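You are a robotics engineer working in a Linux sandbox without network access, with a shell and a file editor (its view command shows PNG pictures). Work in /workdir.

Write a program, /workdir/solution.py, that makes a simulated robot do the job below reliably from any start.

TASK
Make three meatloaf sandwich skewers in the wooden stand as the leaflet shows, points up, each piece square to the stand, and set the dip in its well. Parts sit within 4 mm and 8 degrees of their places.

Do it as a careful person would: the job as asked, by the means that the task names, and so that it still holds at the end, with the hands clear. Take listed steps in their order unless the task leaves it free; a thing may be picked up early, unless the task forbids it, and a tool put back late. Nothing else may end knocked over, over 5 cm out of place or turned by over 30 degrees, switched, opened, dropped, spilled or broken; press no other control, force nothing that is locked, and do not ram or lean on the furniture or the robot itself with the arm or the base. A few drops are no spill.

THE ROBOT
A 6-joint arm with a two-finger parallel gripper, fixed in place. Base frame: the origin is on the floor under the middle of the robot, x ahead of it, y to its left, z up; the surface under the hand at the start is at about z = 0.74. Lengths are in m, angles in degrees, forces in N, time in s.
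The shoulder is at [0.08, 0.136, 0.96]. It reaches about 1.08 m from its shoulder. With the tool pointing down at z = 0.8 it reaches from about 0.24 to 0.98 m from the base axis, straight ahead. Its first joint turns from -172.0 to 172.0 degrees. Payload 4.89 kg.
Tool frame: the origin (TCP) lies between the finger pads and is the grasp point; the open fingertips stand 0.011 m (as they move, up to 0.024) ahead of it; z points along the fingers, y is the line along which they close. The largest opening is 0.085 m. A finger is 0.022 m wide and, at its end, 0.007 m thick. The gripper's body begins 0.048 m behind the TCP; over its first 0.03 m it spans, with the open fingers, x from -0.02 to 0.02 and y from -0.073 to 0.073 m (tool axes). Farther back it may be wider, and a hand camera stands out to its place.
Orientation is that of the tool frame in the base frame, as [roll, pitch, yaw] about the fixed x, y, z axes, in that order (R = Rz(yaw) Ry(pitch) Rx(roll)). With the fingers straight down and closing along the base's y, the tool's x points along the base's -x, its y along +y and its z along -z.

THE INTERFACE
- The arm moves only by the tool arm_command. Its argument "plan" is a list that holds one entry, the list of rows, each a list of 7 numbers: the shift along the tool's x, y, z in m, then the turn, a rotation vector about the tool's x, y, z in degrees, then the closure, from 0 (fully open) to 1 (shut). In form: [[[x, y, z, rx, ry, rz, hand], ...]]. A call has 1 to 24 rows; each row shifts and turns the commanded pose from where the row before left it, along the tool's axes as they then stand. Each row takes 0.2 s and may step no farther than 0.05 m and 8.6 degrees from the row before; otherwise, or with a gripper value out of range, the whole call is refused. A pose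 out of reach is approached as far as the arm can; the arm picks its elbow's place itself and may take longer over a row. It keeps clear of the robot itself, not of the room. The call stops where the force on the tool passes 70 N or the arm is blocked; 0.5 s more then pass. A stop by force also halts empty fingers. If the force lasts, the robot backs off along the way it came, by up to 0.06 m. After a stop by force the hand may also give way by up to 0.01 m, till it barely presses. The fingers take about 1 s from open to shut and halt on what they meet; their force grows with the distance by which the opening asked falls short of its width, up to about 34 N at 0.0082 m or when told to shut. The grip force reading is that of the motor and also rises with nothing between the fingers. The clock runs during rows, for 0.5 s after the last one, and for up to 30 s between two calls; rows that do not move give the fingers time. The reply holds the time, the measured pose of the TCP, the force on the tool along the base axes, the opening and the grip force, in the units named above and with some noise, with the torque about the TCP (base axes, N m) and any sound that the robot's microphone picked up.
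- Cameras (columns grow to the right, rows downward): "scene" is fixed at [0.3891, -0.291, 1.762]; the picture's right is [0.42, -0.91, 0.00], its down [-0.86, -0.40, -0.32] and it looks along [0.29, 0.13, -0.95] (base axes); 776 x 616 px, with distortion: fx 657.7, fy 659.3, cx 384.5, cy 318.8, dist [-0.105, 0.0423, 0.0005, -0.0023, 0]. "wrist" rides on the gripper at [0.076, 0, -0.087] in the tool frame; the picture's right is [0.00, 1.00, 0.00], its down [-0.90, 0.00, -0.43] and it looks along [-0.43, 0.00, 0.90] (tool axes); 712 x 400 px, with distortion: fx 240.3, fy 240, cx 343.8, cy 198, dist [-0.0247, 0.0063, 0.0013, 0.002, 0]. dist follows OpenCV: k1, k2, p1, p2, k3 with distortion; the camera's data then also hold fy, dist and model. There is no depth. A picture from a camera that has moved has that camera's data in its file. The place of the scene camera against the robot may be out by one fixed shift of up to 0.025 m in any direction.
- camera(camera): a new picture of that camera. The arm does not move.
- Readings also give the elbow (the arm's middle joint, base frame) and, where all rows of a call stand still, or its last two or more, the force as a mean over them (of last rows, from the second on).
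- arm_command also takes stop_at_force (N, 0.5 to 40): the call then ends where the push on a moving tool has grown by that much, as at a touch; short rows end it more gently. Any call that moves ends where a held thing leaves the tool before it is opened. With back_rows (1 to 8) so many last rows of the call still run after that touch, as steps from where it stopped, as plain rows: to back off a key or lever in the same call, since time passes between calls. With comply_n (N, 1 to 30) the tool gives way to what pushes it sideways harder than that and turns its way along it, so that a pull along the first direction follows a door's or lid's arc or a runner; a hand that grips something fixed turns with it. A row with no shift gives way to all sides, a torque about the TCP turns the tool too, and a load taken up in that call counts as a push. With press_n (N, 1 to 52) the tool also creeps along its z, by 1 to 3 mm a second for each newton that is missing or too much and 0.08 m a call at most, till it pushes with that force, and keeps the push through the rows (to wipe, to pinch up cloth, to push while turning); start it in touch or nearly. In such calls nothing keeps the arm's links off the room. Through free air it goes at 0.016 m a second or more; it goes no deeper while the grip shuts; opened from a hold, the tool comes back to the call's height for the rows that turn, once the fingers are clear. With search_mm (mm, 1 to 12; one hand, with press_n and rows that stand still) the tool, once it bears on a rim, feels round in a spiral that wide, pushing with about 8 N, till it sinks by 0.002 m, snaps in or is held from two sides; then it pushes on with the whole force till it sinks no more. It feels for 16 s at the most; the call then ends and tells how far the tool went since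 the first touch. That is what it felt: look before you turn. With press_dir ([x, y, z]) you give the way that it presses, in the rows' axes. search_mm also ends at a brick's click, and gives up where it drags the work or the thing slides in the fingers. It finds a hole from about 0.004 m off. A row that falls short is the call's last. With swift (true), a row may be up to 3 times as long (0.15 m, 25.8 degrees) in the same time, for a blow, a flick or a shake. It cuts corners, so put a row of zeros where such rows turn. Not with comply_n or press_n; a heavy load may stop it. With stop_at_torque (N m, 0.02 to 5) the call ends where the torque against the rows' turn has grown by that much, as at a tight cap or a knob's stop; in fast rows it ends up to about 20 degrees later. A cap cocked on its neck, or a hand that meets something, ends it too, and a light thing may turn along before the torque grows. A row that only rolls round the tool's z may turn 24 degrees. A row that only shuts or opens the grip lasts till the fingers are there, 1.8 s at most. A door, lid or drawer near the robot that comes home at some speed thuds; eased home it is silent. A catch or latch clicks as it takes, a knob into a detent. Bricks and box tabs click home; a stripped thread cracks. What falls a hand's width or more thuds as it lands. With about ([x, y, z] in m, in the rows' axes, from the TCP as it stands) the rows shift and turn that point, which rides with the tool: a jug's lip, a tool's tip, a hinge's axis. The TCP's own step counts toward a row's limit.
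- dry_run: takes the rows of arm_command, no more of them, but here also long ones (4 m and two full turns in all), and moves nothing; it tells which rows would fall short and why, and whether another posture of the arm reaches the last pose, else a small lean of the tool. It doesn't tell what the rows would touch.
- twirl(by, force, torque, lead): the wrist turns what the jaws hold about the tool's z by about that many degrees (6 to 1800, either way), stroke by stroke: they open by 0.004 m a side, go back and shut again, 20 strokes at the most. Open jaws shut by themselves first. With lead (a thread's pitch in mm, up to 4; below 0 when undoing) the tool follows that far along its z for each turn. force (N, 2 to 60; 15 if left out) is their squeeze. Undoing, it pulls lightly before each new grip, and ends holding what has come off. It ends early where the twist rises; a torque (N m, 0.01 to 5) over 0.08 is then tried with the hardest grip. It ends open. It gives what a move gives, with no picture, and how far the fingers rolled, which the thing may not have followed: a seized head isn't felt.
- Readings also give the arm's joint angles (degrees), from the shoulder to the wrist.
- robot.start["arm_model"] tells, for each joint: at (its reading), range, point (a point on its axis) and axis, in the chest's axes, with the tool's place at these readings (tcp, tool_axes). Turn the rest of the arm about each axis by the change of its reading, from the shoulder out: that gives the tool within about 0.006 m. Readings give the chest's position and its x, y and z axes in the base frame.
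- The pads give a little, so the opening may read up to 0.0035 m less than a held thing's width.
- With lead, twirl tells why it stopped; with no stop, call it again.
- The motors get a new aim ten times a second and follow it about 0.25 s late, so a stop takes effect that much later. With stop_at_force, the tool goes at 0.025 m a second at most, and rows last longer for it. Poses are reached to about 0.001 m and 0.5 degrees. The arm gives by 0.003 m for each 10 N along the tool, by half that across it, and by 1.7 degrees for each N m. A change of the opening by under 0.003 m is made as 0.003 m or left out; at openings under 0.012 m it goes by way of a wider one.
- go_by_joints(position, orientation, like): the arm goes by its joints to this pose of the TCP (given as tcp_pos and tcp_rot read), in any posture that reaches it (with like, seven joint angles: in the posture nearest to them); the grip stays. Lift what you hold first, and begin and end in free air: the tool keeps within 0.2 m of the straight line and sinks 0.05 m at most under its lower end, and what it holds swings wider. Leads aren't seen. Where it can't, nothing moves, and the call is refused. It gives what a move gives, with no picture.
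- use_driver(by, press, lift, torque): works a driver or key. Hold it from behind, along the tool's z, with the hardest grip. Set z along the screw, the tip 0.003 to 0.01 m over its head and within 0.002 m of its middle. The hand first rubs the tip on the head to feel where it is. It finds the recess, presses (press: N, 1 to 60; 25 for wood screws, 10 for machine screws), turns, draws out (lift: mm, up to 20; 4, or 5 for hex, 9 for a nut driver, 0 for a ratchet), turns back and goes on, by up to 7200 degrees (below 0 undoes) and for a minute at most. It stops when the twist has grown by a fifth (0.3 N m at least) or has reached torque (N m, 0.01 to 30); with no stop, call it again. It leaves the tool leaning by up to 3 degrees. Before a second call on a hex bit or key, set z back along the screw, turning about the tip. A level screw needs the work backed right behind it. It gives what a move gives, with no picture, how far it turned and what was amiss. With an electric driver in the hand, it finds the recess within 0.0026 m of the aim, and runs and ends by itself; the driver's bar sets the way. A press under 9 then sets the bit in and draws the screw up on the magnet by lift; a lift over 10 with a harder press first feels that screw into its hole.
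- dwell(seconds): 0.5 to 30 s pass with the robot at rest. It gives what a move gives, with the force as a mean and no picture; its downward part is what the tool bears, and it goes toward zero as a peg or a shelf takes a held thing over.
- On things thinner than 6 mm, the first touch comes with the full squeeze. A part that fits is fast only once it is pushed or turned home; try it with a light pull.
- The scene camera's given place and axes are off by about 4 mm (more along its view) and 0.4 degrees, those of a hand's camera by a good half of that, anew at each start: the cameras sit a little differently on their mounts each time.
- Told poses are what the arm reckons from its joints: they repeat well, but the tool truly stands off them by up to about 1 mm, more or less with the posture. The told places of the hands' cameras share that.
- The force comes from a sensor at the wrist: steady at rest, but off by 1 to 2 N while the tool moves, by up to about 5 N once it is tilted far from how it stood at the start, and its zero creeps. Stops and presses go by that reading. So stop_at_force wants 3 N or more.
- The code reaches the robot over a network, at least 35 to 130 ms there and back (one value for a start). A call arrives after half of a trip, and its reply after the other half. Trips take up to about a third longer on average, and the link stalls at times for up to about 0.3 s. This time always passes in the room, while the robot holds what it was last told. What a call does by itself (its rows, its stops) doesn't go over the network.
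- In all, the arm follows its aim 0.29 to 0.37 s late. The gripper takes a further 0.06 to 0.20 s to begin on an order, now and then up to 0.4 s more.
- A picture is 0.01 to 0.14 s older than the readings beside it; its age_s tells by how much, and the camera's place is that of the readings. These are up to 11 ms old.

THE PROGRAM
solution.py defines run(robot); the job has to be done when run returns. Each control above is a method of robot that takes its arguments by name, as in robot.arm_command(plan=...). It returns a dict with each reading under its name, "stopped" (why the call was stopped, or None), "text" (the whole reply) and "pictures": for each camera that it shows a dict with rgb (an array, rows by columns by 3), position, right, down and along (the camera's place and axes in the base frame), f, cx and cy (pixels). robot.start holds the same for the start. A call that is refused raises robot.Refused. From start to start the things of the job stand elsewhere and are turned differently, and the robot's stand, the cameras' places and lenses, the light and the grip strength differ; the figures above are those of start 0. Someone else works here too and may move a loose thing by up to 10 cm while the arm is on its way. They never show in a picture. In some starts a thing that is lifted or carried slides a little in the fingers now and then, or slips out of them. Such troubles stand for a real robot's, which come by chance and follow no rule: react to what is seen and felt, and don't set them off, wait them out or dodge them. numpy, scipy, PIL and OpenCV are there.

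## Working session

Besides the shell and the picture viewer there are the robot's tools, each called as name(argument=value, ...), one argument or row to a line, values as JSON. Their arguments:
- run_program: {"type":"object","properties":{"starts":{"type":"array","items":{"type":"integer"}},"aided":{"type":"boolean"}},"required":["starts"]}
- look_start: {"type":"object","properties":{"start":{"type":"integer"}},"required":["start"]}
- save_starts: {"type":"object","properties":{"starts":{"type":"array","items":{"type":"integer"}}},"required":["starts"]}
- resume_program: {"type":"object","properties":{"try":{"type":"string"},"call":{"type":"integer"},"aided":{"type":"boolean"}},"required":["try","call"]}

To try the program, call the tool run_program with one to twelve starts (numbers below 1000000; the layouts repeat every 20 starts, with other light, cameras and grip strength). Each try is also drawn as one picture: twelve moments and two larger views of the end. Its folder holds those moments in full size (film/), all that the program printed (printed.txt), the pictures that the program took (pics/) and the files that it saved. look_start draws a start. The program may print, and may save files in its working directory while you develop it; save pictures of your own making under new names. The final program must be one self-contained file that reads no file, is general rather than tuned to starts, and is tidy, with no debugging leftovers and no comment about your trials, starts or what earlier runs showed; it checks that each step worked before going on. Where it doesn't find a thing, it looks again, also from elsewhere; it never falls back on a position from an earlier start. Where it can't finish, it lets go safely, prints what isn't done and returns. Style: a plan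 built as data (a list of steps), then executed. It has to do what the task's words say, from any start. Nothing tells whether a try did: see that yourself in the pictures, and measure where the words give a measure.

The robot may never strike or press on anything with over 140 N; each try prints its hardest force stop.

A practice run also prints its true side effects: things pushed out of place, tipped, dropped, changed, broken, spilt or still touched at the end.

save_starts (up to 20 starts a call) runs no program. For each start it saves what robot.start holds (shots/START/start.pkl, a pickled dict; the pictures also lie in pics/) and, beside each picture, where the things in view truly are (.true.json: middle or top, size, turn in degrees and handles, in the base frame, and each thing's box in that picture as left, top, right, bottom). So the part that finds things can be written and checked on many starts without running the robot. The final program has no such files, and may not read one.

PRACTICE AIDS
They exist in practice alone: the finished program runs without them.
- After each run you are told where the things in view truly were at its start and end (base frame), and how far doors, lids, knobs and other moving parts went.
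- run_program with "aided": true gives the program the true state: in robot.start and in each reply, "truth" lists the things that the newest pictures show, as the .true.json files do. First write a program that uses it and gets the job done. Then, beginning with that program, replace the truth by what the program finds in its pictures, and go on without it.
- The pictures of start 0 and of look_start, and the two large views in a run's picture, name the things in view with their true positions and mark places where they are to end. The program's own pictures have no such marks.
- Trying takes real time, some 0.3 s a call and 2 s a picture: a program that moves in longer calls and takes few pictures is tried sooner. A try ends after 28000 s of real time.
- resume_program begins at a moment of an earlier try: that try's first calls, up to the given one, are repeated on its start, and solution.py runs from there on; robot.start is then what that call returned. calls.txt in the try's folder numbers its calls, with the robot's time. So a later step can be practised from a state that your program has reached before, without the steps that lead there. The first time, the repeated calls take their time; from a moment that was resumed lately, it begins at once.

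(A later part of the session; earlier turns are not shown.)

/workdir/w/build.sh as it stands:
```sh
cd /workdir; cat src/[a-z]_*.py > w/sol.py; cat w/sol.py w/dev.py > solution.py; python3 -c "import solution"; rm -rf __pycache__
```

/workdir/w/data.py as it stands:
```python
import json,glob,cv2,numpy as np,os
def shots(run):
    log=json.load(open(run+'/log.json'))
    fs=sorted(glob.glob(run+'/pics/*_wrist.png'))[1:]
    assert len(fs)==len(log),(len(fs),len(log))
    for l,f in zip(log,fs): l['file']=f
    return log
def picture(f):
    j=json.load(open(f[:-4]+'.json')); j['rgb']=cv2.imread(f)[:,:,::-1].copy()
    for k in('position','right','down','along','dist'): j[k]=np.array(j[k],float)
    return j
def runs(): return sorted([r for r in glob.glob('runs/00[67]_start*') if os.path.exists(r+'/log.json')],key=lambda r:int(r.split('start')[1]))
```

```bash
cd /workdir && cat src/f_job.py src/g_plan.py
```

```text
# --------------------------------------------------------------------------- the work

LOOKOUTS = ((0.54, -0.12, 1.12), (0.54, 0.20, 1.12), (0.50, -0.42, 1.12), (0.36, -0.10, 1.15), (0.68, -0.10, 1.12))
LOOK_HEIGHT = 0.130                 # of the TCP over the stand: a held piece clears the skewers
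SURVEY_HEIGHT = 0.280
SURVEYS = (                         # TCP places from the middle of the stand; later sets fill the gaps
    [(-0.06, y) for y in (0.33, 0.11, -0.11, -0.33)] + [(0.10, y) for y in (-0.33, -0.11, 0.11, 0.33)],
    [(0.02, y) for y in (0.44, 0.22, 0.0, -0.22, -0.44)] + [(-0.16, y) for y in (-0.44, -0.22, 0.0, 0.22, 0.44)],
    [(0.18, y) for y in (0.55, 0.36, 0.18, 0.0, -0.18, -0.36, -0.55)] + [(-0.10, y) for y in (-0.55, 0.55)])
CALIBRATION_POSES = (               # x, y, z from the middle hole; yaw, pitch
    (0.00, 0.00, 0.125, 0, 0), (0.01, 0.00, 0.075, 0, 0), (0.00, 0.00, 0.125, 0, -25), (0.04, 0.00, 0.125, 0, 25),
    (0.01, 0.06, 0.125, 45, 0), (0.02, 0.06, 0.125, 90, 0), (0.01, -0.06, 0.125, -45, 0), (0.02, -0.06, 0.125, -90, 0))
ROUND_SKEWER = ((-0.06, -0.085), (-0.065, 0.0), (-0.06, 0.085))    # camera places that show its lean
TOUCH = 3.5
CREEP = 0.0012                      # row length where a touch would dent something
SKEWER_GRIP = 0.032                 # below its point
SKEWER_OPENING = 0.018
RACK_SLOTS = (1, 0, -1)


@dataclass
class Grasp:
    position: np.ndarray
    axes: np.ndarray
    opening: float
    merit: float


class Cell:
    """What is known of the table, and the actions that the plan is made of."""

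    def __init__(self, robot):
        self.hand = Hand(robot)
        self.stand = self.board = self.rack = self.clutter = self.cast = None
        self.things = []                                # the loose ones
        self.racked = list(RACK_SLOTS)                  # slots of the rack that hold a skewer
        self.shafts = {}                                # skewers in the stand, by place
        self.stacks = [[] for _ in STAND_HOLES]         # the pieces on each, as last seen

    # ---- room to move

    def stack_top(self, place):
        return stand_holes(self.stand)[place] + UP * sum(piece.kind.height for piece in self.stacks[place])

    @property
    def point_z(self):
        return self.stand.top[2] - STAND_HOLE_DEPTH + SKEWER.height

    def obstacles(self):
        rod = np.array([0.008, 0.008, SKEWER.height])
        blocks = [self.stand, self.rack, *self.things]
        blocks += [Block(self.rack.point(y=slot * RACK_PITCH, z=SKEWER.height - RACK_SIZE[2]), np.eye(3), rod, True)
                   for slot in self.racked]
        for place in self.shafts:
            top = self.stack_top(place)
            blocks.append(Block(at_height(top, self.point_z), np.eye(3), rod, True))
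            blocks.append(Block(top, self.stand.axes, np.array([0.05, 0.05, top[2] - self.stand.top[2]])))
        return blocks

    def room(self, points, position, axes, blocks):
        """The least gap between the blocks and points that ride with the tool, or the wrist."""
        points = position + points @ axes.T
        joints, _ = wrist_joints(position, axes)
        gaps = [self.clutter.distance(points).min() + 0.002, self.clutter.distance(joints).min() - WRIST_RADIUS]
        for block in blocks:
            reach = np.linalg.norm(block.size) / 2
            if flat_distance(block.middle, position) < reach + 0.25:
                near = points[points[:, 2] < block.top[2] + reach * np.sin(np.radians(block.tilt)) + 0.02]
                gaps += [block.distance(near).min(initial=1.0), block.distance(joints).min() - WRIST_RADIUS]
        return min(gaps)

    def ground_gap(self, points, position, axes):
        points = position + points @ axes.T
        return min(self.board.distance(points).min(), points[:, 2].min() - self.clutter.table_z)

    def travel(self, position, axes):
        """Go to a pose by way of the lowest level at which hand and load are clear of everything."""
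        hand = self.hand
        points = hand.outline()
        blocks = self.obstacles()
        floor = self.board.top[2] + DIP.height + 0.006
        count = 2 + int(flat_distance(hand.position, position) / 0.012 + abs(heading(axes) - heading(hand.axes)) / 10)
        poses = [between((hand.position, hand.axes), (position, axes), share) for share in np.linspace(0, 1, count)]
        level = max(hand.position[2], position[2], *(floor - (points @ pose[1][2]).min() for pose in poses))
        for spot, tool_axes in poses:
            while level < self.point_z + 0.12 and self.room(points, at_height(spot, level), tool_axes, blocks) < 0.01:
                level += 0.01
        if level > hand.position[2] + 0.001:
            hand.move(drawn_in(at_height(hand.position, level), hand.axes))
        if level > position[2] + 0.001:
            hand.move(drawn_in(at_height(position, level), axes), axes)
        hand.move(position, axes)

    # ---- looking

    def view_from(self, spot, target):
        """A picture of a target with the camera as near to a spot as the arm allows and the hand not in the way."""
        best = None
        for yaw in self.stand.yaw + np.arange(-120, 121, 30):
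            axes = pointing_down(yaw)
            position = drawn_in(spot - axes @ CAMERA, axes)
            if position is not None:
                camera = position + axes @ CAMERA
                sight = axes.T @ (target - camera)
                ahead = np.degrees(np.arctan2(-sight[0], sight[2]))
                cramped = max(0, 0.015 - self.room(self.hand.outline(), position, axes, []))
                cost = flat_distance(camera, spot) + 0.01 * max(0, ahead - 24, -4 - ahead) + 0.0004 * abs(yaw) + 20 * cramped
                if best is None or cost < best[0]:
                    best = cost, position, axes
        self.travel(*best[1:])
        return self.hand.look_past_load()

    def views_of(self, target, offsets):
        """Pictures of a target from camera places given as offsets in the stand's axes."""
        height = self.stand.top[2] + LOOK_HEIGHT - CAMERA[2]
        spots = [at_height(target + self.stand.axes[:, :2] @ offset, height) for offset in offsets]
        if flat_distance(spots[-1], self.hand.position) < flat_distance(spots[0], self.hand.position):
            spots.reverse()
        return [self.view_from(spot, target) for spot in spots]

    def take_stock(self, views, covered=lambda point: True):
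        """Replace what is known of the loose things, where the views cover them, by what they show."""
        def wanted(point):
            return covered(point) and all(flat_distance(point, self.stack_top(place)) > 0.008 for place in self.shafts)

        found = find_foods(views, self.board, self.stand, self.cast, wanted)
        kept = [thing for thing in self.things if not covered(thing.top)]
        foods = found + [thing for thing in kept if thing.kind is not DIP] + sum(self.stacks, [])
        pot = find_pot(views, self.board, foods)
        if pot is not None and covered(pot.top):
            found.append(pot)
            kept = [thing for thing in kept if thing.kind is not DIP]
        self.things = kept + found

    def inspect(self, target):
        """Look closely at what lies round a point."""
        views = self.views_of(target, ((-0.07, -0.09), (-0.07, 0.09)))
        if np.linalg.norm(views[0].position - views[1].position) < 0.1:
            views += self.views_of(target, ((-0.16, 0.0),))

        def covered(point):
            showing = [view for view in views if view.sees(point + circle(0.016, 8)).all()
                       and flat_distance(view.position, point) < 1.05 * (view.position[2] - point[2])]
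            return len(showing) > 1

        self.take_stock(views, covered)

    def survey_views(self, places):
        hand, axes = self.hand, pointing_down(self.stand.yaw)
        height = self.stand.top[2] + SURVEY_HEIGHT
        hand.move(drawn_in(at_height(hand.position, height), hand.axes))
        views = []
        for x, y in places:
            hand.move(drawn_in(self.stand.point(x, y, SURVEY_HEIGHT), axes), axes)
            views.append(hand.look_past_load())
        return views

    def missing(self):
        """The kinds of which fewer are known than there should be."""
        known = [thing.kind for thing in self.things + sum(self.stacks, [])]
        return [kind for kind in (*FOODS, DIP) if known.count(kind) < kind.count]

    def look_everywhere(self, views=()):
        """Go over the table, from ever more places, until every part is accounted for."""
        views = list(views)
        for places in SURVEYS[1 if views else 0:]:
            views += self.survey_views(places)
            self.take_stock(views)
            dbg('look_everywhere', len(self.things), [kind.name for kind in self.missing()])
            if not self.missing():
                return

    # ---- taking and leaving things

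    def grasp_at(self, thing, axes, pitch, shift, blocks):
        """The best grasp of a thing with these tool axes, shifted sideways from its middle; None if there is none."""
        normal, width = thing.axes[:, 2], thing.kind.width
        corner = np.array([PAD_HALF_WIDTH * np.sign(normal @ axes[:, 0]) * -1, 0.0, fingertip(width)])
        anchor = corner * [min(1.0, abs(pitch) / 40), 0, 1]
        sunk = -normal @ (axes @ (corner - anchor)) if pitch else 0.0
        aside = shift * np.cross(axes[:, 1], normal)
        full = min(0.014, 0.68 * thing.kind.height + 0.0005)
        for overlap in np.arange(full, 0.0045, -0.001):
            position = thing.top - normal * (overlap - sunk) + aside - axes @ anchor
            if not in_reach(position, axes) or not in_reach(position + normal * HOVER, axes):
                return None
            if min(self.ground_gap(hand_points(width + more), position, axes) for more in (0, 0.012)) > 0.0018:
                break
        else:
            return None
        best = None
        for gap in (0.006, 0.004, 0.0025):
            points = hand_points(width + 2 * gap)
            room = min(self.room(points, position + normal * back, axes, blocks) for back in (0, HOVER / 2))
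            merit = min(gap, room) - 0.6 * (full - overlap) - 0.0001 * abs(pitch) - 0.2 * abs(shift) - 4e-6 * abs(heading(axes))
            if room > 0.0005 and (best is None or merit > best.merit):
                best = Grasp(position, axes, width + 2 * gap, merit)
            if room > gap:
                break
        return best

    def best_grasp(self, thing):
        """The grasp that leaves the fingers most room; square on and centred where that is possible."""
        blocks = [block for block in self.obstacles() if block is not thing]
        best = None
        for pitch in (0, -12, 12, -20, 20, -28, 28, -36, 36):
            for shift in (0.0,) if thing.is_round else (0.0, -0.004, 0.004, -0.008, 0.008):
                if best is None or best.merit < 0.005 - 0.0001 * abs(pitch) - 0.2 * abs(shift):
                    for spin in range(0, 360, 15 if thing.is_round else 90):
                        grasp = self.grasp_at(thing, thing.axes @ pointing_down(spin, pitch), pitch, shift, blocks)
                        if grasp is not None and (best is None or grasp.merit > best.merit):
                            best = grasp
        return best

    def choose(self, kind):
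        """The loose thing of this kind that is easiest to take, as seen from close by just now, and its grasp."""
        def easiest(things):
            pairs = [(thing, self.best_grasp(thing)) for thing in things if thing.kind is kind]
            return max((pair for pair in pairs if pair[1]), key=lambda pair: pair[1].merit, default=(None, None))

        if self.missing():
            self.look_everywhere()
        thing, _ = easiest(self.things)
        if thing is None:
            self.things = [thing for thing in self.things if thing.kind is not kind]
            raise Trouble(f"no {kind.name} can be seen or reached")
        self.inspect(thing.top)
        thing, grasp = easiest([other for other in self.things if flat_distance(other.top, thing.top) < 0.11])
        if thing is None:
            raise Trouble(f"the {kind.name} is not where it was")
        return thing, grasp

    def take(self, thing, grasp):
        hand, kind, normal = self.hand, thing.kind, thing.axes[:, 2]
        dbg('take', kind.name, thing.top, 'yaw %.1f tilt %.1f' % (thing.yaw, thing.tilt), 'heading %.1f' % heading(grasp.axes), 'lean %.1f' % np.degrees(np.arccos(min(1, -grasp.axes[:, 2] @ normal))), 'open %.1f merit %.1f' % (grasp.opening * 1000, grasp.merit * 1000))
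        hand.set_opening(grasp.opening)
        hover = grasp.position + normal * HOVER
        self.travel(hover, grasp.axes)
        if not lies_as_known(hand.look(), thing):
            raise Trouble(f"the {kind.name} is not where it was")
        if not (hand.move(grasp.position + normal * 0.016, step=0.005, force=TOUCH)
                and hand.move(grasp.position, step=CREEP, force=TOUCH)):
            hand.move(hover, step=0.012)
            raise Trouble(f"a finger met something at the {kind.name}")
        if hand.close_on(kind):
            hand.hold(thing)
        if hand.load is None or not hand.sight_load(0.004):
            hand.release(grasp.opening)
            hand.move(hover, step=0.012)
            raise Trouble(f"the fingers did not close on the {kind.name}")
        self.things = [other for other in self.things if other is not thing]
        hand.move(hover, step=0.012)
        hand.check_load()

    def lay_down(self):
        """Set the held thing flat on the nearest free part of the board."""
        hand, blocks = self.hand, self.obstacles()
        kind, points = hand.load.kind, hand.outline()
        spots = plane_grid(self.board.top + UP * kind.height, (0.4, 0.4), 0.01).reshape(-1, 3)
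        free = np.min([-self.board.beside(spots) + 0.015, *(block.beside(spots) for block in blocks)], axis=0)
        cost = np.linalg.norm(spots - hand.position, axis=1) + 15 * np.maximum(0, 0.06 - free)
        yaws = sorted(range(-120, 121, 30), key=lambda yaw: abs(yaw - heading(hand.axes)))
        for spot in spots[np.argsort(cost)[:400]]:
            for yaw in yaws:
                position, axes = hand.pose_for(spot, turn("z", yaw))
                if (in_reach(position + UP * 0.08, axes) and in_reach(spot + UP * 0.1, pointing_down(yaw))
                        and self.room(points, position, axes, blocks) > 0.008):
                    return self.lay_at(spot, turn("z", yaw))
        raise Trouble(f"there is no room to put the {kind.name} down")

    def lay_at(self, spot, axes):
        hand = self.hand
        kind = hand.load.kind
        dbg('lay_at', kind.name, spot)
        self.travel(*hand.pose_for(spot + UP * HOVER, axes))
        if hand.move(*hand.pose_for(spot + UP * 0.012, axes), step=0.005, force=TOUCH):
            hand.move(*hand.pose_for(spot + UP * 0.0003, axes), step=CREEP, force=TOUCH)
        if hand.to_base(hand.load).top[2] > spot[2] + 0.009:
            hand.rise(HOVER)
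            self.inspect(spot)
            raise Trouble(f"something lies where the {kind.name} was to be put down")
        hand.release(kind.width + 0.008)
        self.things.append(Block.of(kind, spot, axes))
        hand.rise(HOVER)

    def fetch(self, kind):
        """Take a thing of this kind level; one that can be reached only at a slant is first laid nearer by."""
        for _ in range(3):
            self.take(*self.choose(kind))
            if self.hand.holds_level():
                return
            self.lay_down()
        raise Trouble(f"the {kind.name} cannot be taken level")

    def free_hand(self):
        """Put down what is held, where it comes to no harm, and draw the hand back."""
        hand = self.hand
        if hand.load is not None and hand.load.kind is SKEWER:
            slot = next(slot for slot in RACK_SLOTS if slot not in self.racked)
            self.put_skewer(self.rack.point(y=slot * RACK_PITCH))
            self.racked.insert(0, slot)
        elif hand.load is not None:
            self.lay_down()

    def roomiest(self, top, yaws, blocks):
        """Of the given turns for the held thing at a place, the one that leaves the hand most room."""
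        def merit(axes):
            pose = self.hand.pose_for(top, axes)
            room = self.room(hand_points(self.hand.opening + 0.012), *pose, blocks)
            return min(room, 0.015) - 1e-5 * abs(heading(pose[1]) - heading(self.hand.axes)) - (not in_reach(*pose))

        return max((self.stand.axes @ turn("z", yaw) for yaw in yaws), key=merit)

    def sink(self, mouth, depth, axes, press):
        """Lower the held thing into a hole, feeling for it if it lands on the rim."""
        hand, height = self.hand, self.hand.load.size[2]

        def to_depth(wanted, step):
            return hand.move(*hand.pose_for(mouth + UP * (height - wanted), axes), step=step, force=TOUCH)

        def sunk():
            return mouth[2] + height - hand.to_base(hand.load).top[2]

        if not (to_depth(-0.003, 0.005) and to_depth(0.004, CREEP) and to_depth(depth - 0.0005, 0.002)):
            if -0.004 < sunk() < depth - 0.004:
                hand.search(press, 3.0)
        dbg('sunk', sunk(), hand.to_base(hand.load).top - mouth, hand.reading['force'])
        if sunk() < depth - 0.006:
            hand.rise(max(0.0, sunk()) + 0.012, step=0.006)
            raise Trouble(f"the {hand.load.kind.name} did not go into its hole")

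    # ---- step: find the stand and calibrate the camera on it

    def locate_stand(self):
        hand = self.hand
        hand.move(at_height(hand.position, max(hand.position[2], LOOKOUTS[0][2] - 0.04)))
        for lookout in LOOKOUTS:
            hand.move(lookout, pointing_down(0))
            rough = find_stand(hand.look())
            if rough is not None:
                hand.move(rough.point(z=LOOK_HEIGHT + 0.02), pointing_down(rough.yaw))
                stand = orient_stand(hand.look(), rough)
                if stand is not None:
                    break
                hand.move(at_height(hand.position, lookout[2]))
        else:
            raise Trouble("the stand is not to be seen")
        views = []
        for x, y, z, yaw, pitch in CALIBRATION_POSES:
            pose = stand_holes(stand)[1] + rough.axes @ [x, y, z], pointing_down(rough.yaw + yaw, pitch)
            if in_reach(*pose):
                hand.move(*pose)
                views.append(hand.look())
        result = calibrate(views, stand)
        if result is None:
            raise Trouble("the holes of the stand do not show clearly")
        hand.mount, self.stand = result
        dbg('stand', self.stand.top, self.stand.yaw, hand.mount[:3] * 1000, np.degrees(hand.mount[3:]))

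    def stand_is_known(self):
        return self.stand is not None

    # ---- step: map the board

    def map_board(self):
        views = []
        for places in SURVEYS:
            views += self.survey_views(places)
            self.board = find_board(views, self.stand)
            self.rack = self.board and find_rack(views, self.stand, self.board)
            if self.rack is not None:
                break
        else:
            raise Trouble("the board with the rack of skewers is not to be seen")
        self.cast = colour_cast(views, self.board)
        self.take_stock(views)
        dbg('stock', len(self.things), [kind.name for kind in self.missing()], self.cast, self.stand.local(self.rack.top))
        if self.missing():
            self.look_everywhere(views)
        self.clutter = Clutter(views, self.board, self.things)

    def board_is_mapped(self):
        return self.clutter is not None

    # ---- step: stand a skewer in the stand

    def take_skewer(self):
        hand = self.hand
        if not self.racked:
            raise Trouble("no skewer is left in the rack")
        pivot = self.rack.point(y=self.racked[0] * RACK_PITCH, z=-RACK_SIZE[2] / 2)
        point_z = self.board.top[2] + SKEWER.height
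        views = self.views_of(pivot + UP * 0.05, ROUND_SKEWER)
        shaft = fit_shaft(views, pivot, self.rack.top[2] + 0.006, point_z - SKEWER_POINT, 0.004)
        if shaft is None:
            self.racked.append(self.racked.pop(0))
            raise Trouble("the skewer is not to be seen in the rack")
        axes = pointing_down(self.rack.yaw)
        slope = axes[:2, 0] * (shaft.slope @ axes[:2, 0])      # the jaws take out the rest of the lean
        upright = Shaft(shaft.pivot, slope)
        grip = upright.at(point_z - SKEWER_GRIP)
        hand.set_opening(SKEWER_OPENING)
        self.travel(grip + UP * (SKEWER_GRIP + 0.04), axes)
        if not hand.move(grip, step=0.005, force=TOUCH):
            hand.move(hand.position + UP * 0.06)
            raise Trouble("a finger met the skewer's point")
        hand.set_opening(0.0)
        dbg('grip', hand.reading['width'], hand.reading['finger_force'], hand.reading['force'])
        if abs(hand.reading["width"] - SKEWER.width) > 0.002:
            hand.set_opening(SKEWER_OPENING)
            hand.move(grip + UP * 0.06)
            raise Trouble("the fingers did not close on the skewer")
        self.racked.pop(0)
        hand.hold(Block.of(SKEWER, upright.at(point_z), tipped((-slope[1], slope[0]))))
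        hand.look() #DBG
        hand.move(grip + UP * (RACK_SIZE[2] + 0.02), step=0.008)
        hand.look() #DBG

    def put_skewer(self, hole):
        hand = self.hand
        self.travel(*hand.pose_for(hole + UP * (SKEWER.height + 0.018), self.stand.axes))
        hand.look() #DBG
        self.sink(hole, STAND_HOLE_DEPTH, self.stand.axes, 8.0)
        hand.release(SKEWER_OPENING)
        hand.rise(SKEWER_GRIP + 0.04)

    def plant_skewer(self, place):
        self.take_skewer()
        self.put_skewer(stand_holes(self.stand)[place])

    def skewer_stands(self, place, views=None):
        """Look for the skewer in a hole of the stand and note how it leans."""
        top = self.stack_top(place)
        self.shafts.setdefault(place, None)
        views = views or self.views_of(at_height(top, self.point_z - 0.03), ROUND_SKEWER)
        pivot = stand_holes(self.stand)[place] - UP * STAND_HOLE_DEPTH / 2
        self.shafts[place] = fit_shaft(views, pivot, top[2] + 0.005, self.point_z - SKEWER_POINT, 0.0008)
        return self.shafts[place] is not None

    # ---- step: thread a piece

    def pierce(self, place, axes):
        """Bring the held piece over a skewer's point and down until the point is through."""
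        hand, height = self.hand, self.hand.load.size[2]
        point = self.shafts[place].at(self.point_z)
        self.travel(*hand.pose_for(point + UP * (height + 0.016), axes))
        hand.check_load()
        hand.move(*hand.pose_for(point + UP * (height + 0.003), axes), step=0.006)
        if not (hand.move(*hand.pose_for(point + UP * (height - 0.006), axes), step=CREEP, force=TOUCH)
                and hand.move(*hand.pose_for(point + UP * 0.001, axes), step=0.002, force=TOUCH)
                and hand.sight_load(0.002)):
            hand.rise(height + 0.015, step=0.004)
            raise Trouble("the piece did not go over the skewer's point")

    def thread(self, place, kind):
        hand = self.hand
        if self.shafts[place] is None:
            raise Trouble("the skewer is not to be seen")
        self.fetch(kind)
        top = self.stack_top(place) + UP * kind.height
        others = [block for block in self.obstacles() if flat_distance(block.top, top) > 0.01 and block is not self.stand]
        axes = self.roomiest(top + UP * 0.01, (90, -90), others)
        self.pierce(place, axes)
        position, tool_axes = hand.pose_for(top + UP * 0.0008, axes)
        position[2] = max(position[2], self.point_z - PALM + 0.002)
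        if hand.move(position + UP * 0.004, tool_axes, step=0.004, force=TOUCH):
            hand.move(position, step=CREEP, force=TOUCH)
        dbg('release', (hand.to_base(hand.load).top - top) * 1000, hand.reading['force'])
        hand.release(kind.width + 0.008)
        hand.rise(self.point_z + 0.035 - hand.position[2], step=0.02)

    def piece_is_on(self, place, kind):
        """Look for a new piece on top of a stack, and at the skewer for the next one."""
        top = self.stack_top(place) + UP * kind.height
        views = self.views_of(top + UP * 0.01, ROUND_SKEWER)
        piece = fit_stacked(views, kind, top, self.cast)
        if piece is not None:
            self.stacks[place].append(piece)
        self.skewer_stands(place, views)
        return piece is not None

    # ---- step: set the dip in its well

    @property
    def dip_seat(self):
        return self.stand.point(y=STAND_WELL, z=DIP.height - WELL_DEPTH)

    def set_dip(self):
        hand, well = self.hand, self.stand.point(y=STAND_WELL)
        self.fetch(DIP)
        axes = self.roomiest(self.dip_seat, (90, -90), [block for block in self.obstacles() if block is not self.stand])
        self.travel(*hand.pose_for(well + UP * (DIP.height + 0.018), axes))
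        hand.check_load()
        self.sink(well, WELL_DEPTH, axes, 5.0)
        hand.release(DIP.width + 0.010)
        hand.rise(HOVER)

    def dip_is_in(self):
        pot, support = fit_pot(self.views_of(self.dip_seat, ROUND_SKEWER), self.dip_seat)
        dbg('pot', (pot.top - self.dip_seat) * 1000, pot.tilt, support)
        return support > 0.35 and np.linalg.norm(pot.top - self.dip_seat) < 0.004 and pot.tilt < 6

    # ---- step: take the hand away

    def withdraw(self):
        self.travel(self.stand.point(x=-0.10, z=SURVEY_HEIGHT), pointing_down(self.stand.yaw))

    def hand_is_clear(self):
        return self.hand.load is None and self.hand.measured()[0][2] > self.point_z + 0.1


# --------------------------------------------------------------------------- the plan

@dataclass
class Step:
    aim: str
    action: Callable
    check: Callable
    arguments: tuple = ()


LAYERS = ((TOAST,) * 3, (MEATLOAF,) * 3, (TOMATO, CHEESE, CUCUMBER), (TOAST,) * 3)     # from the end without the well
PLAN = [
    Step("find the stand", Cell.locate_stand, Cell.stand_is_known),
    Step("find the rack and the parts", Cell.map_board, Cell.board_is_mapped),
    *(Step(f"stand skewer {place + 1} in its hole", Cell.plant_skewer, Cell.skewer_stands, (place,)) for place in range(3)),
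    *(Step(f"thread {kind.name} on skewer {place + 1} as layer {level + 1}", Cell.thread, Cell.piece_is_on, (place, kind))
      for level, layer in enumerate(LAYERS) for place, kind in enumerate(layer)),
    Step("set the dip in its well", Cell.set_dip, Cell.dip_is_in),
    Step("take the hand away", Cell.withdraw, Cell.hand_is_clear),
]
ATTEMPTS = 6


def attempt(aim, action, *arguments):
    """The action's result; if it meets trouble, say so and give None."""
    try:
        return action(*arguments)
    except Trouble as trouble:
        print(f"{aim}: {trouble}")


def carry_out(cell, step):
    """Try a step until its check passes."""
    for _ in range(ATTEMPTS):
        dbg('STEP', step.aim, cell.hand.reading['clock'])
        attempt(step.aim, step.action, cell, *step.arguments)
        for _ in range(ATTEMPTS):
            if cell.hand.load is not None:
                attempt("free the hand", cell.free_hand)
        if attempt(step.aim, step.check, cell, *step.arguments):
            return True
    return False


def run(robot):
    cell = Cell(robot)
    for index, step in enumerate(PLAN):
        if not carry_out(cell, step):
            print("Not done:", "; ".join(later.aim for later in PLAN[index:]))
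            return
    print("The three skewers and the dip are in the stand.")
```

View /workdir/start0/pics/000_scene.png

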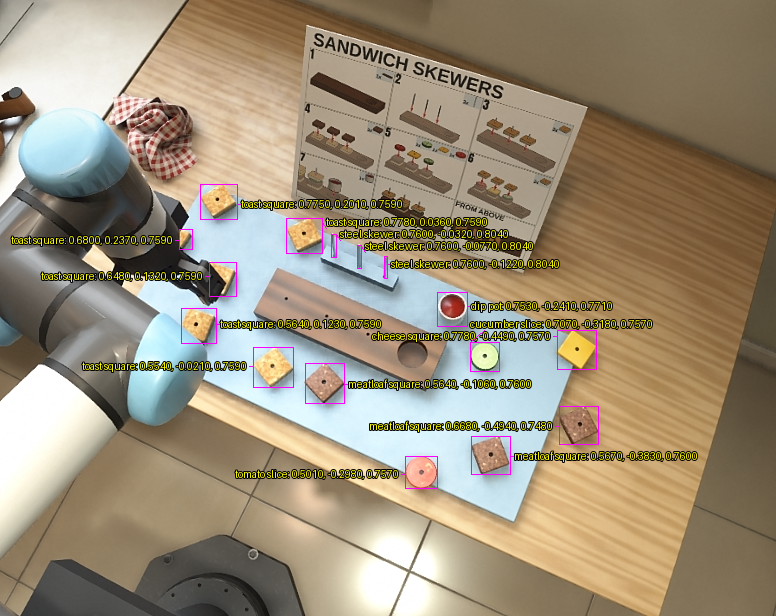

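```bash
cd /workdir && cat w/show.py w/replay.py w/t_held.py; ls runs/011_start55 runs/011_start55/pics | head -30; cat runs/011_start55/full.txt
```

```text
import sys,pickle,numpy as np
r=sys.argv[1]; a,b=int(sys.argv[2]),int(sys.argv[3]); name=sys.argv[4] if len(sys.argv)>4 else None
sys.path.insert(0,'w')
from replay import Replay
R=Replay(r)
for i in range(a,min(b+1,len(R.log))):
    n,k,v=R.log[i]
    if n=='arm_command': print(i,len(k['plan'][0]),'rows ask %.1f'%((1-k['plan'][0][-1][6])*85),{x:y for x,y in k.items() if x!='plan'},v['clock'],v['tcp_pos'],v['force'],v['width'],v['finger_force'],(v['stopped'] or '')[:70],{x:v[x] for x in v if 'sound' in x and v[x]})
    else: print(i,n,R.file.get(i,'').split('/')[-1],[(t['name'][:6],t['centre'],t['size'],t['yaw'],t.get('tilt')) for t in v.get('truth',[]) if name and name in t['name']])
import pickle,glob,json,cv2,numpy as np
from data import picture
class Replay:
    class Refused(Exception): pass
    def __init__(s,run):
        d=pickle.load(open(run+'/log.pkl','rb')); s.start=d['start']; s.log=d['log']; s.i=0; s.extra=d['extra']
        fs=sorted(glob.glob(run+'/pics/*_wrist.png'),key=lambda f:int(f.split('/')[-1].split('_')[0]))
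        cams=[i for i,l in enumerate(s.log) if l[0]=='camera' and l[1]['camera']=='wrist']
        s.file=dict(zip(cams,fs[len(fs)-len(cams):]))
    def reply(s,i):
        r=dict(s.log[i][2])
        if i in s.file: r['pictures']={'wrist':picture(s.file[i])}
        return r
    def reading(s,i):
        return next((s.log[j][2] for j in range(i,-1,-1) if 'tcp_pos' in s.log[j][2]),s.start)
    def view(s,i,sol,mount=np.zeros(6)):
        h=sol.Hand(s); h.reading=s.reading(i); h.mount=mount; s.i=i; return h.look()
    def camera(s,**k):
        while s.log[s.i][0]!='camera': s.i+=1
        s.i+=1; return s.reply(s.i-1)
    def arm_command(s,**k):
        assert s.log[s.i][0]=='arm_command',(s.i,s.log[s.i][0])
        s.i+=1; return s.reply(s.i-1)
import sys,pickle,numpy as np
from scipy.spatial.transform import Rotation as Ro
np.set_printoptions(precision=1,suppress=True,linewidth=170)
for r in sys.argv[1:]:
    d=pickle.load(open(r+'/log.pkl','rb')); L=d['log']; rd=None; print(r)
    line=''
    for i,(n,k,v) in enumerate(L):
        if 'tcp_pos' in v:
            rd=v
            if n=='arm_command': ask=(1-k['plan'][0][-1][6])*85
            if v.get('stopped') and 'left' in v['stopped']: line+=' DROP@%d'%i
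        if n=='camera' and rd and rd['finger_force']>0.6 and rd['width']*1e3>ask+.4:
            p=np.array(rd['tcp_pos']); A=Ro.from_euler('xyz',rd['tcp_rot'],degrees=True).as_matrix()
            T=[t for t in v.get('truth',[]) if np.linalg.norm(np.array(t['centre'])-p)<0.04]
            for t in sorted(T,key=lambda t:np.linalg.norm(np.array(t['centre'])-p)-(.03 if ('skewer' in t['name'])==(ask<10) else 0))[:1]:
                if not line: line='%-8s %s ask %.1f w %.1f F %.1f'%(t['name'].split()[0],np.array(t['size'])*1e3,ask,rd['width']*1e3,rd['finger_force'])
                line+=' | %d %s t%s'%(i,A.T@(np.array(t['centre'])-p)*1e3,t.get('tilt',0))
        if line and rd['finger_force']<0.6 and rd['width']*1e3<ask+.9: print(line); line=''
runs/011_start55:
calls.txt
film
film.png
full.txt
log.pkl
pics
printed.txt
solution.py

runs/011_start55/pics:
000_scene.json
000_scene.png
000_wrist.json
000_wrist.png
003_wrist.json
003_wrist.png
006_wrist.json
006_wrist.png
008_wrist.json
008_wrist.png
010_wrist.json
010_wrist.png
012_wrist.json
012_wrist.png
015_wrist.json
015_wrist.png
017_wrist.json
017_wrist.png
020_wrist.json
   . 0 STEP find the stand 0.0
   . 21 stand [ 0.6102 -0.1543  0.7759] -0.21590165420458174 [1.8377 1.6374 0.456 ] [-0.0742 -0.1478 -0.2271]
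   . 21 STEP find the rack and the parts 26.3
   . 38 rack score 0.5409642557795752 [np.float64(0.3761755053769906)]
   . 38 stock 13 [] [-0.018  -0.0002] [ 0.1016  0.0279 -0.004 ]
   . 38 STEP stand skewer 1 in its hole 45.8
   . 45 shaft [-2.   1.6] [ 0.5157 -1.547 ] [0.4187 0.3664 0.4664] [0.4271 0.3669 0.4779]
   . 50 grip 0.0043 28.6 [0.0, 0.4, 0.4]
   . 59 stopped stopped in row 7: the force on the tool changed by as much a [-0.2, -0.3, 0.5] [ 0.6104 -0.043   0.8467] 0.0043 27.7
   . 60 search chest axes: [[1.0, 0.0, 0.0001], [0.0, 1.0, -0.0001], [-0.0001, 0.0001, 1.0]] [2.0, 2.9, 6.4] [ 0.6119 -0.0461  0.827 ]
   . 60 sunk 0.021901377344107353 [ 0.001  -0.0041  0.0831] [2.0, 2.9, 6.4]
   . 69 shaft [ 0.4 -0.8] [ 1.3751 -2.0626] [0.4614 0.3976 0.2622] [0.4986 0.4049 0.3514]
   . 69 STEP stand skewer 2 in its hole 115.1
   . 75 shaft [-1.6  1.2] [ 0.1719 -1.3751] [0.4164 0.3468 0.457 ] [0.4174 0.3615 0.4632]
   . 80 grip 0.0043 28.7 [0.2, -0.1, 0.2]
   . 89 stopped stopped in row 5: the force on the tool changed by as much a [-0.7, 0.1, 0.2] [ 0.6106 -0.1146  0.8485] 0.0043 28.0
   . 90 stopped stopped in row 3: it sank and bears again, or is held from t [-1.4, -0.2, 1.1] [ 0.6112 -0.1171  0.8282] 0.0043 28.5
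   . 90 search stopped in row 3: it sank and bears again, or is held from two sides; the commanded pose is now the measured one [-1.4, -0.2, 1.1] [ 0.6112 -0.1171  0.8282]
   . 90 sunk 0.02049900349625977 [ 0.001  -0.0028  0.0845] [-1.4, -0.2, 1.1]
   . 99 shaft [-0.4 -0.8] [ 1.2032 -1.2032] [0.4979 0.4261 0.3487] [0.5204 0.43   0.3685]
   . 99 STEP stand skewer 3 in its hole 153.7
   . 105 shaft [-1.6  2. ] [ 0.     -1.8908] [0.2828 0.369  0.4662] [0.284  0.3693 0.4695]
   . 110 grip 0.0043 27.7 [-0.4, -0.2, 0.6]
   . 119 stopped stopped in row 4: the force on the tool changed by as much a [-0.4, -0.2, 0.4] [ 0.6103 -0.1863  0.8488] 0.0043 28.5
   . 120 search chest axes: [[1.0, 0.0, 0.0002], [0.0, 1.0, -0.0001], [-0.0002, 0.0001, 1.0]] [-1.7, 2.2, 9.3] [ 0.6125 -0.1849  0.8468]
   . 120 sunk 0.0020005846030474173 [0.0022 0.0014 0.103 ] [-1.7, 2.2, 9.3]
stand skewer 3 in its hole: the skewer did not go into its hole
   . 127 stopped stopped in row 7: the force on the tool changed by as much a [0.1, 0.3, 0.7] [ 0.7121 -0.081   0.8413] 0.0043 28.4
   . 128 search chest axes: [[1.0, 0.0, 0.0002], [0.0, 1.0, 0.0], [-0.0002, 0.0, 1.0]] [-2.8, -2.0, 6.8] [ 0.7119 -0.0801  0.8216]
   . 128 sunk 0.02320011308848946 [-0.0001  0.0016  0.0818] [-2.8, -2.0, 6.8]
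   . 137 shaft [ 0.8 -0.8] [ 0.8594 -2.4064] [0.0368 0.0216 0.0037] [0.0381 0.0223 0.0154]
   . 137 STEP stand skewer 3 in its hole 232.6
   . 143 shaft [-0.8  2. ] [1.3751 0.5157] [0.4869 0.4374 0.4114] [0.4891 0.4377 0.4169]
   . 148 grip 0.0043 28.6 [-0.7, -0.4, 0.6]
   . 157 stopped stopped in row 4: the force on the tool changed by as much a [-0.7, -0.4, 0.5] [ 0.6098 -0.186   0.8486] 0.0043 28.2
   . 158 search chest axes: [[1.0, 0.0, 0.0002], [0.0, 1.0, -0.0001], [-0.0002, 0.0001, 1.0]] [-3.3, 1.2, 6.8] [ 0.6128 -0.1845  0.8476]
   . 158 sunk 0.0010858153864349296 [0.0031 0.0018 0.1039] [-3.3, 1.2, 6.8]
stand skewer 3 in its hole: the skewer did not go into its hole
   . 165 stopped stopped in row 6: the force on the tool changed by as much a [-0.9, 0.0, 0.6] [ 0.7116 -0.0812  0.8438] 0.0043 28.6
   . 166 search chest axes: [[1.0, 0.0, 0.0002], [0.0, 1.0, 0.0001], [-0.0002, -0.0001, 1.0]] [-2.2, -4.8, 8.6] [ 0.7112 -0.0796  0.842 ]
   . 166 sunk 0.002687016431846212 [-0.0006  0.0024  0.1023] [-2.2, -4.8, 8.6]
free the hand: the arm did not get there (None)
   . 173 stopped stopped in row 7: the force on the tool changed by as much a [-0.6, 0.0, 1.1] [ 0.712  -0.0819  0.8423] 0.0043 29.1
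   . 174 stopped stopped in row 3: it sank and bears again, or is held from t [-0.7, -0.1, 2.0] [ 0.7063 -0.0813  0.8209] 0.0043 28.0
   . 174 search stopped in row 3: it sank and bears again, or is held from two sides; the commanded pose is now the measured one [-0.7, -0.1, 2.0] [ 0.7063 -0.0813  0.8209]
   . 174 sunk 0.023826037093241714 [-0.0041  0.0003  0.0812] [-0.7, -0.1, 2.0]
   . 183 shaft [-0.8 -0.8] [-1.2032 -1.7189] [ 0.0116  0.0083 -0.0025] [0.0118 0.0105 0.0079]
   . 183 STEP stand skewer 3 in its hole 326.4
   . 189 shaft [2.8 0.8] [1.7189 0.6875] [0.0133 0.2487 0.0257] [0.0328 0.2494 0.0311]
stand skewer 3 in its hole: the skewer is not to be seen in the rack
   . 195 shaft [0.4 0.4] [2.5783 0.    ] [0.0038 0.0044 0.0079] [0.0101 0.0089 0.0101]
   . 195 STEP stand skewer 3 in its hole 337.7
   . 201 shaft [3.2 0.8] [2.4064 0.8594] [0.0202 0.2443 0.0284] [0.0271 0.2455 0.0337]
stand skewer 3 in its hole: the skewer is not to be seen in the rack
   . 207 shaft [-0.8 -0.8] [-1.8908  0.1719] [0.0069 0.0177 0.005 ] [0.0073 0.0191 0.0089]
   . 207 STEP stand skewer 3 in its hole 347.4
   . 213 shaft [4.  0.8] [0.5157 0.6875] [0.0234 0.2032 0.0336] [0.0332 0.204  0.0429]
stand skewer 3 in its hole: the skewer is not to be seen in the rack
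   . 219 shaft [-0.8 -0.8] [-2.5783  0.    ] [0.0115 0.0041 0.0075] [0.0151 0.0142 0.0125]
   . 219 STEP stand skewer 3 in its hole 356.9
   . 225 shaft [3.6 0.8] [0.8594 1.0313] [0.01   0.2828 0.0319] [0.0204 0.286  0.0443]
stand skewer 3 in its hole: the skewer is not to be seen in the rack
   . 231 shaft [-0.8 -0.8] [-1.3751 -0.3438] [0.0166 0.0065 0.009 ] [0.0182 0.0149 0.0123]
Not done: stand skewer 3 in its hole; thread toast on skewer 1 as layer 1; thread toast on skewer 2 as layer 1; thread toast on skewer 3 as layer 1; thread meatloaf on skewer 1 as layer 2; thread meatloaf on skewer 2 as layer 2; thread meatloaf on skewer 3 as layer 2; thread tomato on skewer 1 as layer 3; thread cheese on skewer 2 as layer 3; thread cucumber on skewer 3 as layer 3; thread toast on skewer 1 as layer 4; thread toast on skewer 2 as layer 4; thread toast on skewer 3 as layer 4; set the dip in its well; take the hand away
```

```bash
cd /workdir && sh w/build.sh; python3 w/show.py runs/011_start55 45 62 skewer; python3 w/show.py runs/011_start55 105 128 skewer; cat w/mont.py; cat w/data.py
```

```text
45 2 rows ask 18.0 {} 70.2 [0.7278, -0.1668, 0.9057] [-0.2, 0.4, 0.2] 0.0175 0.0  {}
46 3 rows ask 18.0 {} 71.5 [0.7107, -0.0803, 0.9064] [0.2, -0.2, -0.3] 0.0175 0.1  {}
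47 2 rows ask 18.0 {} 72.6 [0.7104, -0.0806, 0.8968] [-0.1, 0.6, 0.4] 0.0175 0.0  {}
48 16 rows ask 18.0 {'stop_at_force': 3.5} 76.5 [0.7107, -0.0805, 0.8249] [0.0, 0.1, 0.6] 0.0175 0.0  {}
49 2 rows ask 0.0 {} 78.1 [0.7107, -0.0804, 0.8249] [0.0, 0.4, 0.4] 0.0043 28.6  {}
50 camera 061_wrist.png [('steel ', [0.71, -0.08, 0.804], [0.004, 0.004, 0.105], -90.0, 0), ('steel ', [0.71, -0.127, 0.804], [0.004, 0.004, 0.105], -90.0, 2), ('steel ', [0.71, -0.172, 0.804], [0.004, 0.004, 0.105], -90.0, 2)]
51 6 rows ask 0.0 {} 80.1 [0.7108, -0.0804, 0.8644] [0.2, 0.1, -0.7] 0.0043 27.8  {}
52 camera 063_wrist.png [('steel ', [0.71, -0.08, 0.844], [0.004, 0.004, 0.105], -90.0, 0), ('steel ', [0.71, -0.127, 0.804], [0.004, 0.004, 0.105], -90.0, 2), ('steel ', [0.71, -0.172, 0.804], [0.004, 0.004, 0.105], -90.0, 2)]
53 2 rows ask 0.0 {} 81.3 [0.711, -0.0805, 0.8684] [-0.2, 0.2, -0.3] 0.0043 27.4  {}
54 4 rows ask 0.0 {} 82.7 [0.6107, -0.0427, 0.8694] [0.6, -0.1, 0.0] 0.0043 28.5  {}
55 2 rows ask 0.0 {} 83.8 [0.6108, -0.0426, 0.8673] [0.6, -0.2, 0.0] 0.0043 28.3  {}
56 camera 068_wrist.png [('steel ', [0.61, -0.043, 0.847], [0.004, 0.004, 0.105], -90.0, 0), ('steel ', [0.71, -0.127, 0.804], [0.004, 0.004, 0.105], -90.0, 2), ('steel ', [0.71, -0.172, 0.804], [0.004, 0.004, 0.105], -90.0, 2)]
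57 5 rows ask 0.0 {'stop_at_force': 3.5} 85.6 [0.6106, -0.0425, 0.8518] [0.0, 0.0, 0.1] 0.0043 28.2  {}
58 7 rows ask 0.0 {'stop_at_force': 3.5} 87.5 [0.6104, -0.043, 0.8467] [-0.2, -0.3, 0.5] 0.0043 27.7 stopped in row 7: the force on the tool changed by as much as was aske {}
59 3 rows ask 0.0 {'press_n': 8.0, 'search_mm': 3.0, 'press_dir': [0.010471784116245792, -0.0034904600205917648, 0.9999390773573494]} 106.0 [0.6119, -0.0461, 0.827] [2.0, 2.9, 6.4] 0.0043 28.4  {}
60 2 rows ask 18.0 {} 107.7 [0.6119, -0.046, 0.8272] [0.0, 0.0, 0.5] 0.0179 0.0  {}
61 8 rows ask 18.0 {} 110.0 [0.6109, -0.0466, 0.8966] [-0.3, -0.2, -0.1] 0.0179 0.1  {}
62 2 rows ask 18.0 {} 111.1 [0.6109, -0.0463, 0.904] [-0.2, 0.1, 0.1] 0.0179 0.1  {}
105 2 rows ask 18.0 {} 159.6 [0.7271, -0.2569, 0.9059] [-0.1, 0.2, -0.1] 0.0179 0.1  {}
106 3 rows ask 18.0 {} 161.7 [0.7104, -0.169, 0.9061] [-0.3, -0.5, 0.1] 0.0179 0.0  {}
107 2 rows ask 18.0 {} 163.6 [0.7105, -0.1691, 0.8969] [-0.1, -0.3, 0.2] 0.0179 0.0  {}
108 16 rows ask 18.0 {'stop_at_force': 3.5} 167.5 [0.7103, -0.17, 0.8247] [-0.4, -0.4, 0.6] 0.0179 0.0  {}
109 2 rows ask 0.0 {} 169.1 [0.7103, -0.17, 0.8248] [-0.4, -0.2, 0.6] 0.0043 27.7  {}
110 camera 130_wrist.png [('steel ', [0.61, -0.046, 0.808], [0.004, 0.004, 0.105], -76.0, 2), ('steel ', [0.611, -0.117, 0.808], [0.004, 0.004, 0.105], -90.0, 2), ('steel ', [0.71, -0.17, 0.804], [0.004, 0.004, 0.105], -90.0, 0)]
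111 7 rows ask 0.0 {} 171.3 [0.7101, -0.1698, 0.8651] [-0.4, -0.1, -0.4] 0.0043 28.2  {}
112 camera 132_wrist.png [('steel ', [0.61, -0.046, 0.808], [0.004, 0.004, 0.105], -76.0, 2), ('steel ', [0.611, -0.117, 0.808], [0.004, 0.004, 0.105], -90.0, 2), ('steel ', [0.71, -0.17, 0.845], [0.004, 0.004, 0.105], -90.0, 0)]
113 2 rows ask 0.0 {} 172.5 [0.7101, -0.1698, 0.8693] [-0.3, -0.2, -0.2] 0.0043 28.0  {}
114 4 rows ask 0.0 {} 174.0 [0.6105, -0.1866, 0.8692] [-0.1, -0.1, 0.1] 0.0043 28.3  {}
115 2 rows ask 0.0 {} 175.0 [0.6098, -0.1861, 0.8669] [-0.1, -0.3, 0.4] 0.0043 27.8  {}
116 camera 137_wrist.png [('steel ', [0.61, -0.046, 0.808], [0.004, 0.004, 0.105], -76.0, 2), ('steel ', [0.611, -0.117, 0.808], [0.004, 0.004, 0.105], -90.0, 2), ('steel ', [0.609, -0.186, 0.847], [0.004, 0.004, 0.105], -90.0, 0)]
117 5 rows ask 0.0 {'stop_at_force': 3.5} 176.8 [0.6104, -0.1862, 0.8513] [-0.5, -0.1, 0.5] 0.0043 27.8  {}
118 7 rows ask 0.0 {'stop_at_force': 3.5} 178.3 [0.6103, -0.1863, 0.8488] [-0.4, -0.2, 0.4] 0.0043 28.5 stopped in row 4: the force on the tool changed by as much as was aske {}
119 3 rows ask 0.0 {'press_n': 8.0, 'search_mm': 3.0, 'press_dir': [-0.001745328365898309, -0.0017453257076118802, 0.9999969538288953]} 195.5 [0.6125, -0.1849, 0.8468] [-1.7, 2.2, 9.3] 0.0043 28.7  {}
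120 4 rows ask 0.0 {} 197.0 [0.6132, -0.1859, 0.8576] [-0.5, -0.4, -0.3] 0.0043 28.7  {}
121 2 rows ask 0.0 {} 198.1 [0.6133, -0.1857, 0.8661] [-0.4, -0.4, -0.2] 0.0043 28.4  {}
122 5 rows ask 0.0 {} 199.8 [0.7112, -0.0806, 0.8662] [-0.7, -0.6, -0.1] 0.0043 28.7  {}
123 2 rows ask 0.0 {} 200.8 [0.7111, -0.0806, 0.8622] [-0.6, -0.6, 0.5] 0.0043 28.0  {}
124 camera 146_wrist.png [('steel ', [0.609, -0.051, 0.808], [0.004, 0.004, 0.105], -76.0, 3), ('steel ', [0.61, -0.123, 0.808], [0.004, 0.004, 0.105], -90.0, 3), ('steel ', [0.711, -0.081, 0.843], [0.004, 0.004, 0.105], -78.0, 4)]
125 4 rows ask 0.0 {'stop_at_force': 3.5} 202.4 [0.7119, -0.081, 0.847] [-0.4, -0.5, 0.3] 0.0043 28.4  {}
126 7 rows ask 0.0 {'stop_at_force': 3.5} 204.9 [0.7121, -0.081, 0.8413] [0.1, 0.3, 0.7] 0.0043 28.4 stopped in row 7: the force on the tool changed by as much as was aske {}
127 3 rows ask 0.0 {'press_n': 8.0, 'search_mm': 3.0, 'press_dir': [0.0034906514152237326, -0.0017453177327606494, 0.9999923845803572]} 223.5 [0.7119, -0.0801, 0.8216] [-2.8, -2.0, 6.8] 0.0043 28.3  {}
128 2 rows ask 18.0 {} 225.2 [0.7119, -0.0802, 0.8216] [-1.1, -0.4, -0.3] 0.0179 0.1  {}
import sys,cv2,numpy as np
# usage: mont.py out cols scale files...
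out,cols,sc=sys.argv[1],int(sys.argv[2]),float(sys.argv[3]); fs=sys.argv[4:]
ims=[]
for f in fs:
    i=cv2.imread(f); i=cv2.resize(i,None,fx=sc,fy=sc,interpolation=cv2.INTER_AREA if sc<1 else cv2.INTER_CUBIC)
    cv2.putText(i,f.split('/')[-1],(4,14),0,0.5,(0,255,0),1); ims.append(i)
h=max(i.shape[0] for i in ims); w=max(i.shape[1] for i in ims)
rows=(len(ims)+cols-1)//cols
M=np.zeros((rows*h,cols*w,3),np.uint8)
for k,i in enumerate(ims): M[k//cols*h:k//cols*h+i.shape[0],k%cols*w:k%cols*w+i.shape[1]]=i
cv2.imwrite(out,M)
import json,glob,cv2,numpy as np,os
def shots(run):
    log=json.load(open(run+'/log.json'))
    fs=sorted(glob.glob(run+'/pics/*_wrist.png'))[1:]
    assert len(fs)==len(log),(len(fs),len(log))
    for l,f in zip(log,fs): l['file']=f
    return log
def picture(f):
    j=json.load(open(f[:-4]+'.json')); j['rgb']=cv2.imread(f)[:,:,::-1].copy()
    for k in('position','right','down','along','dist'): j[k]=np.array(j[k],float)
    return j
def runs(): return sorted([r for r in glob.glob('runs/00[67]_start*') if os.path.exists(r+'/log.json')],key=lambda r:int(r.split('start')[1]))
```

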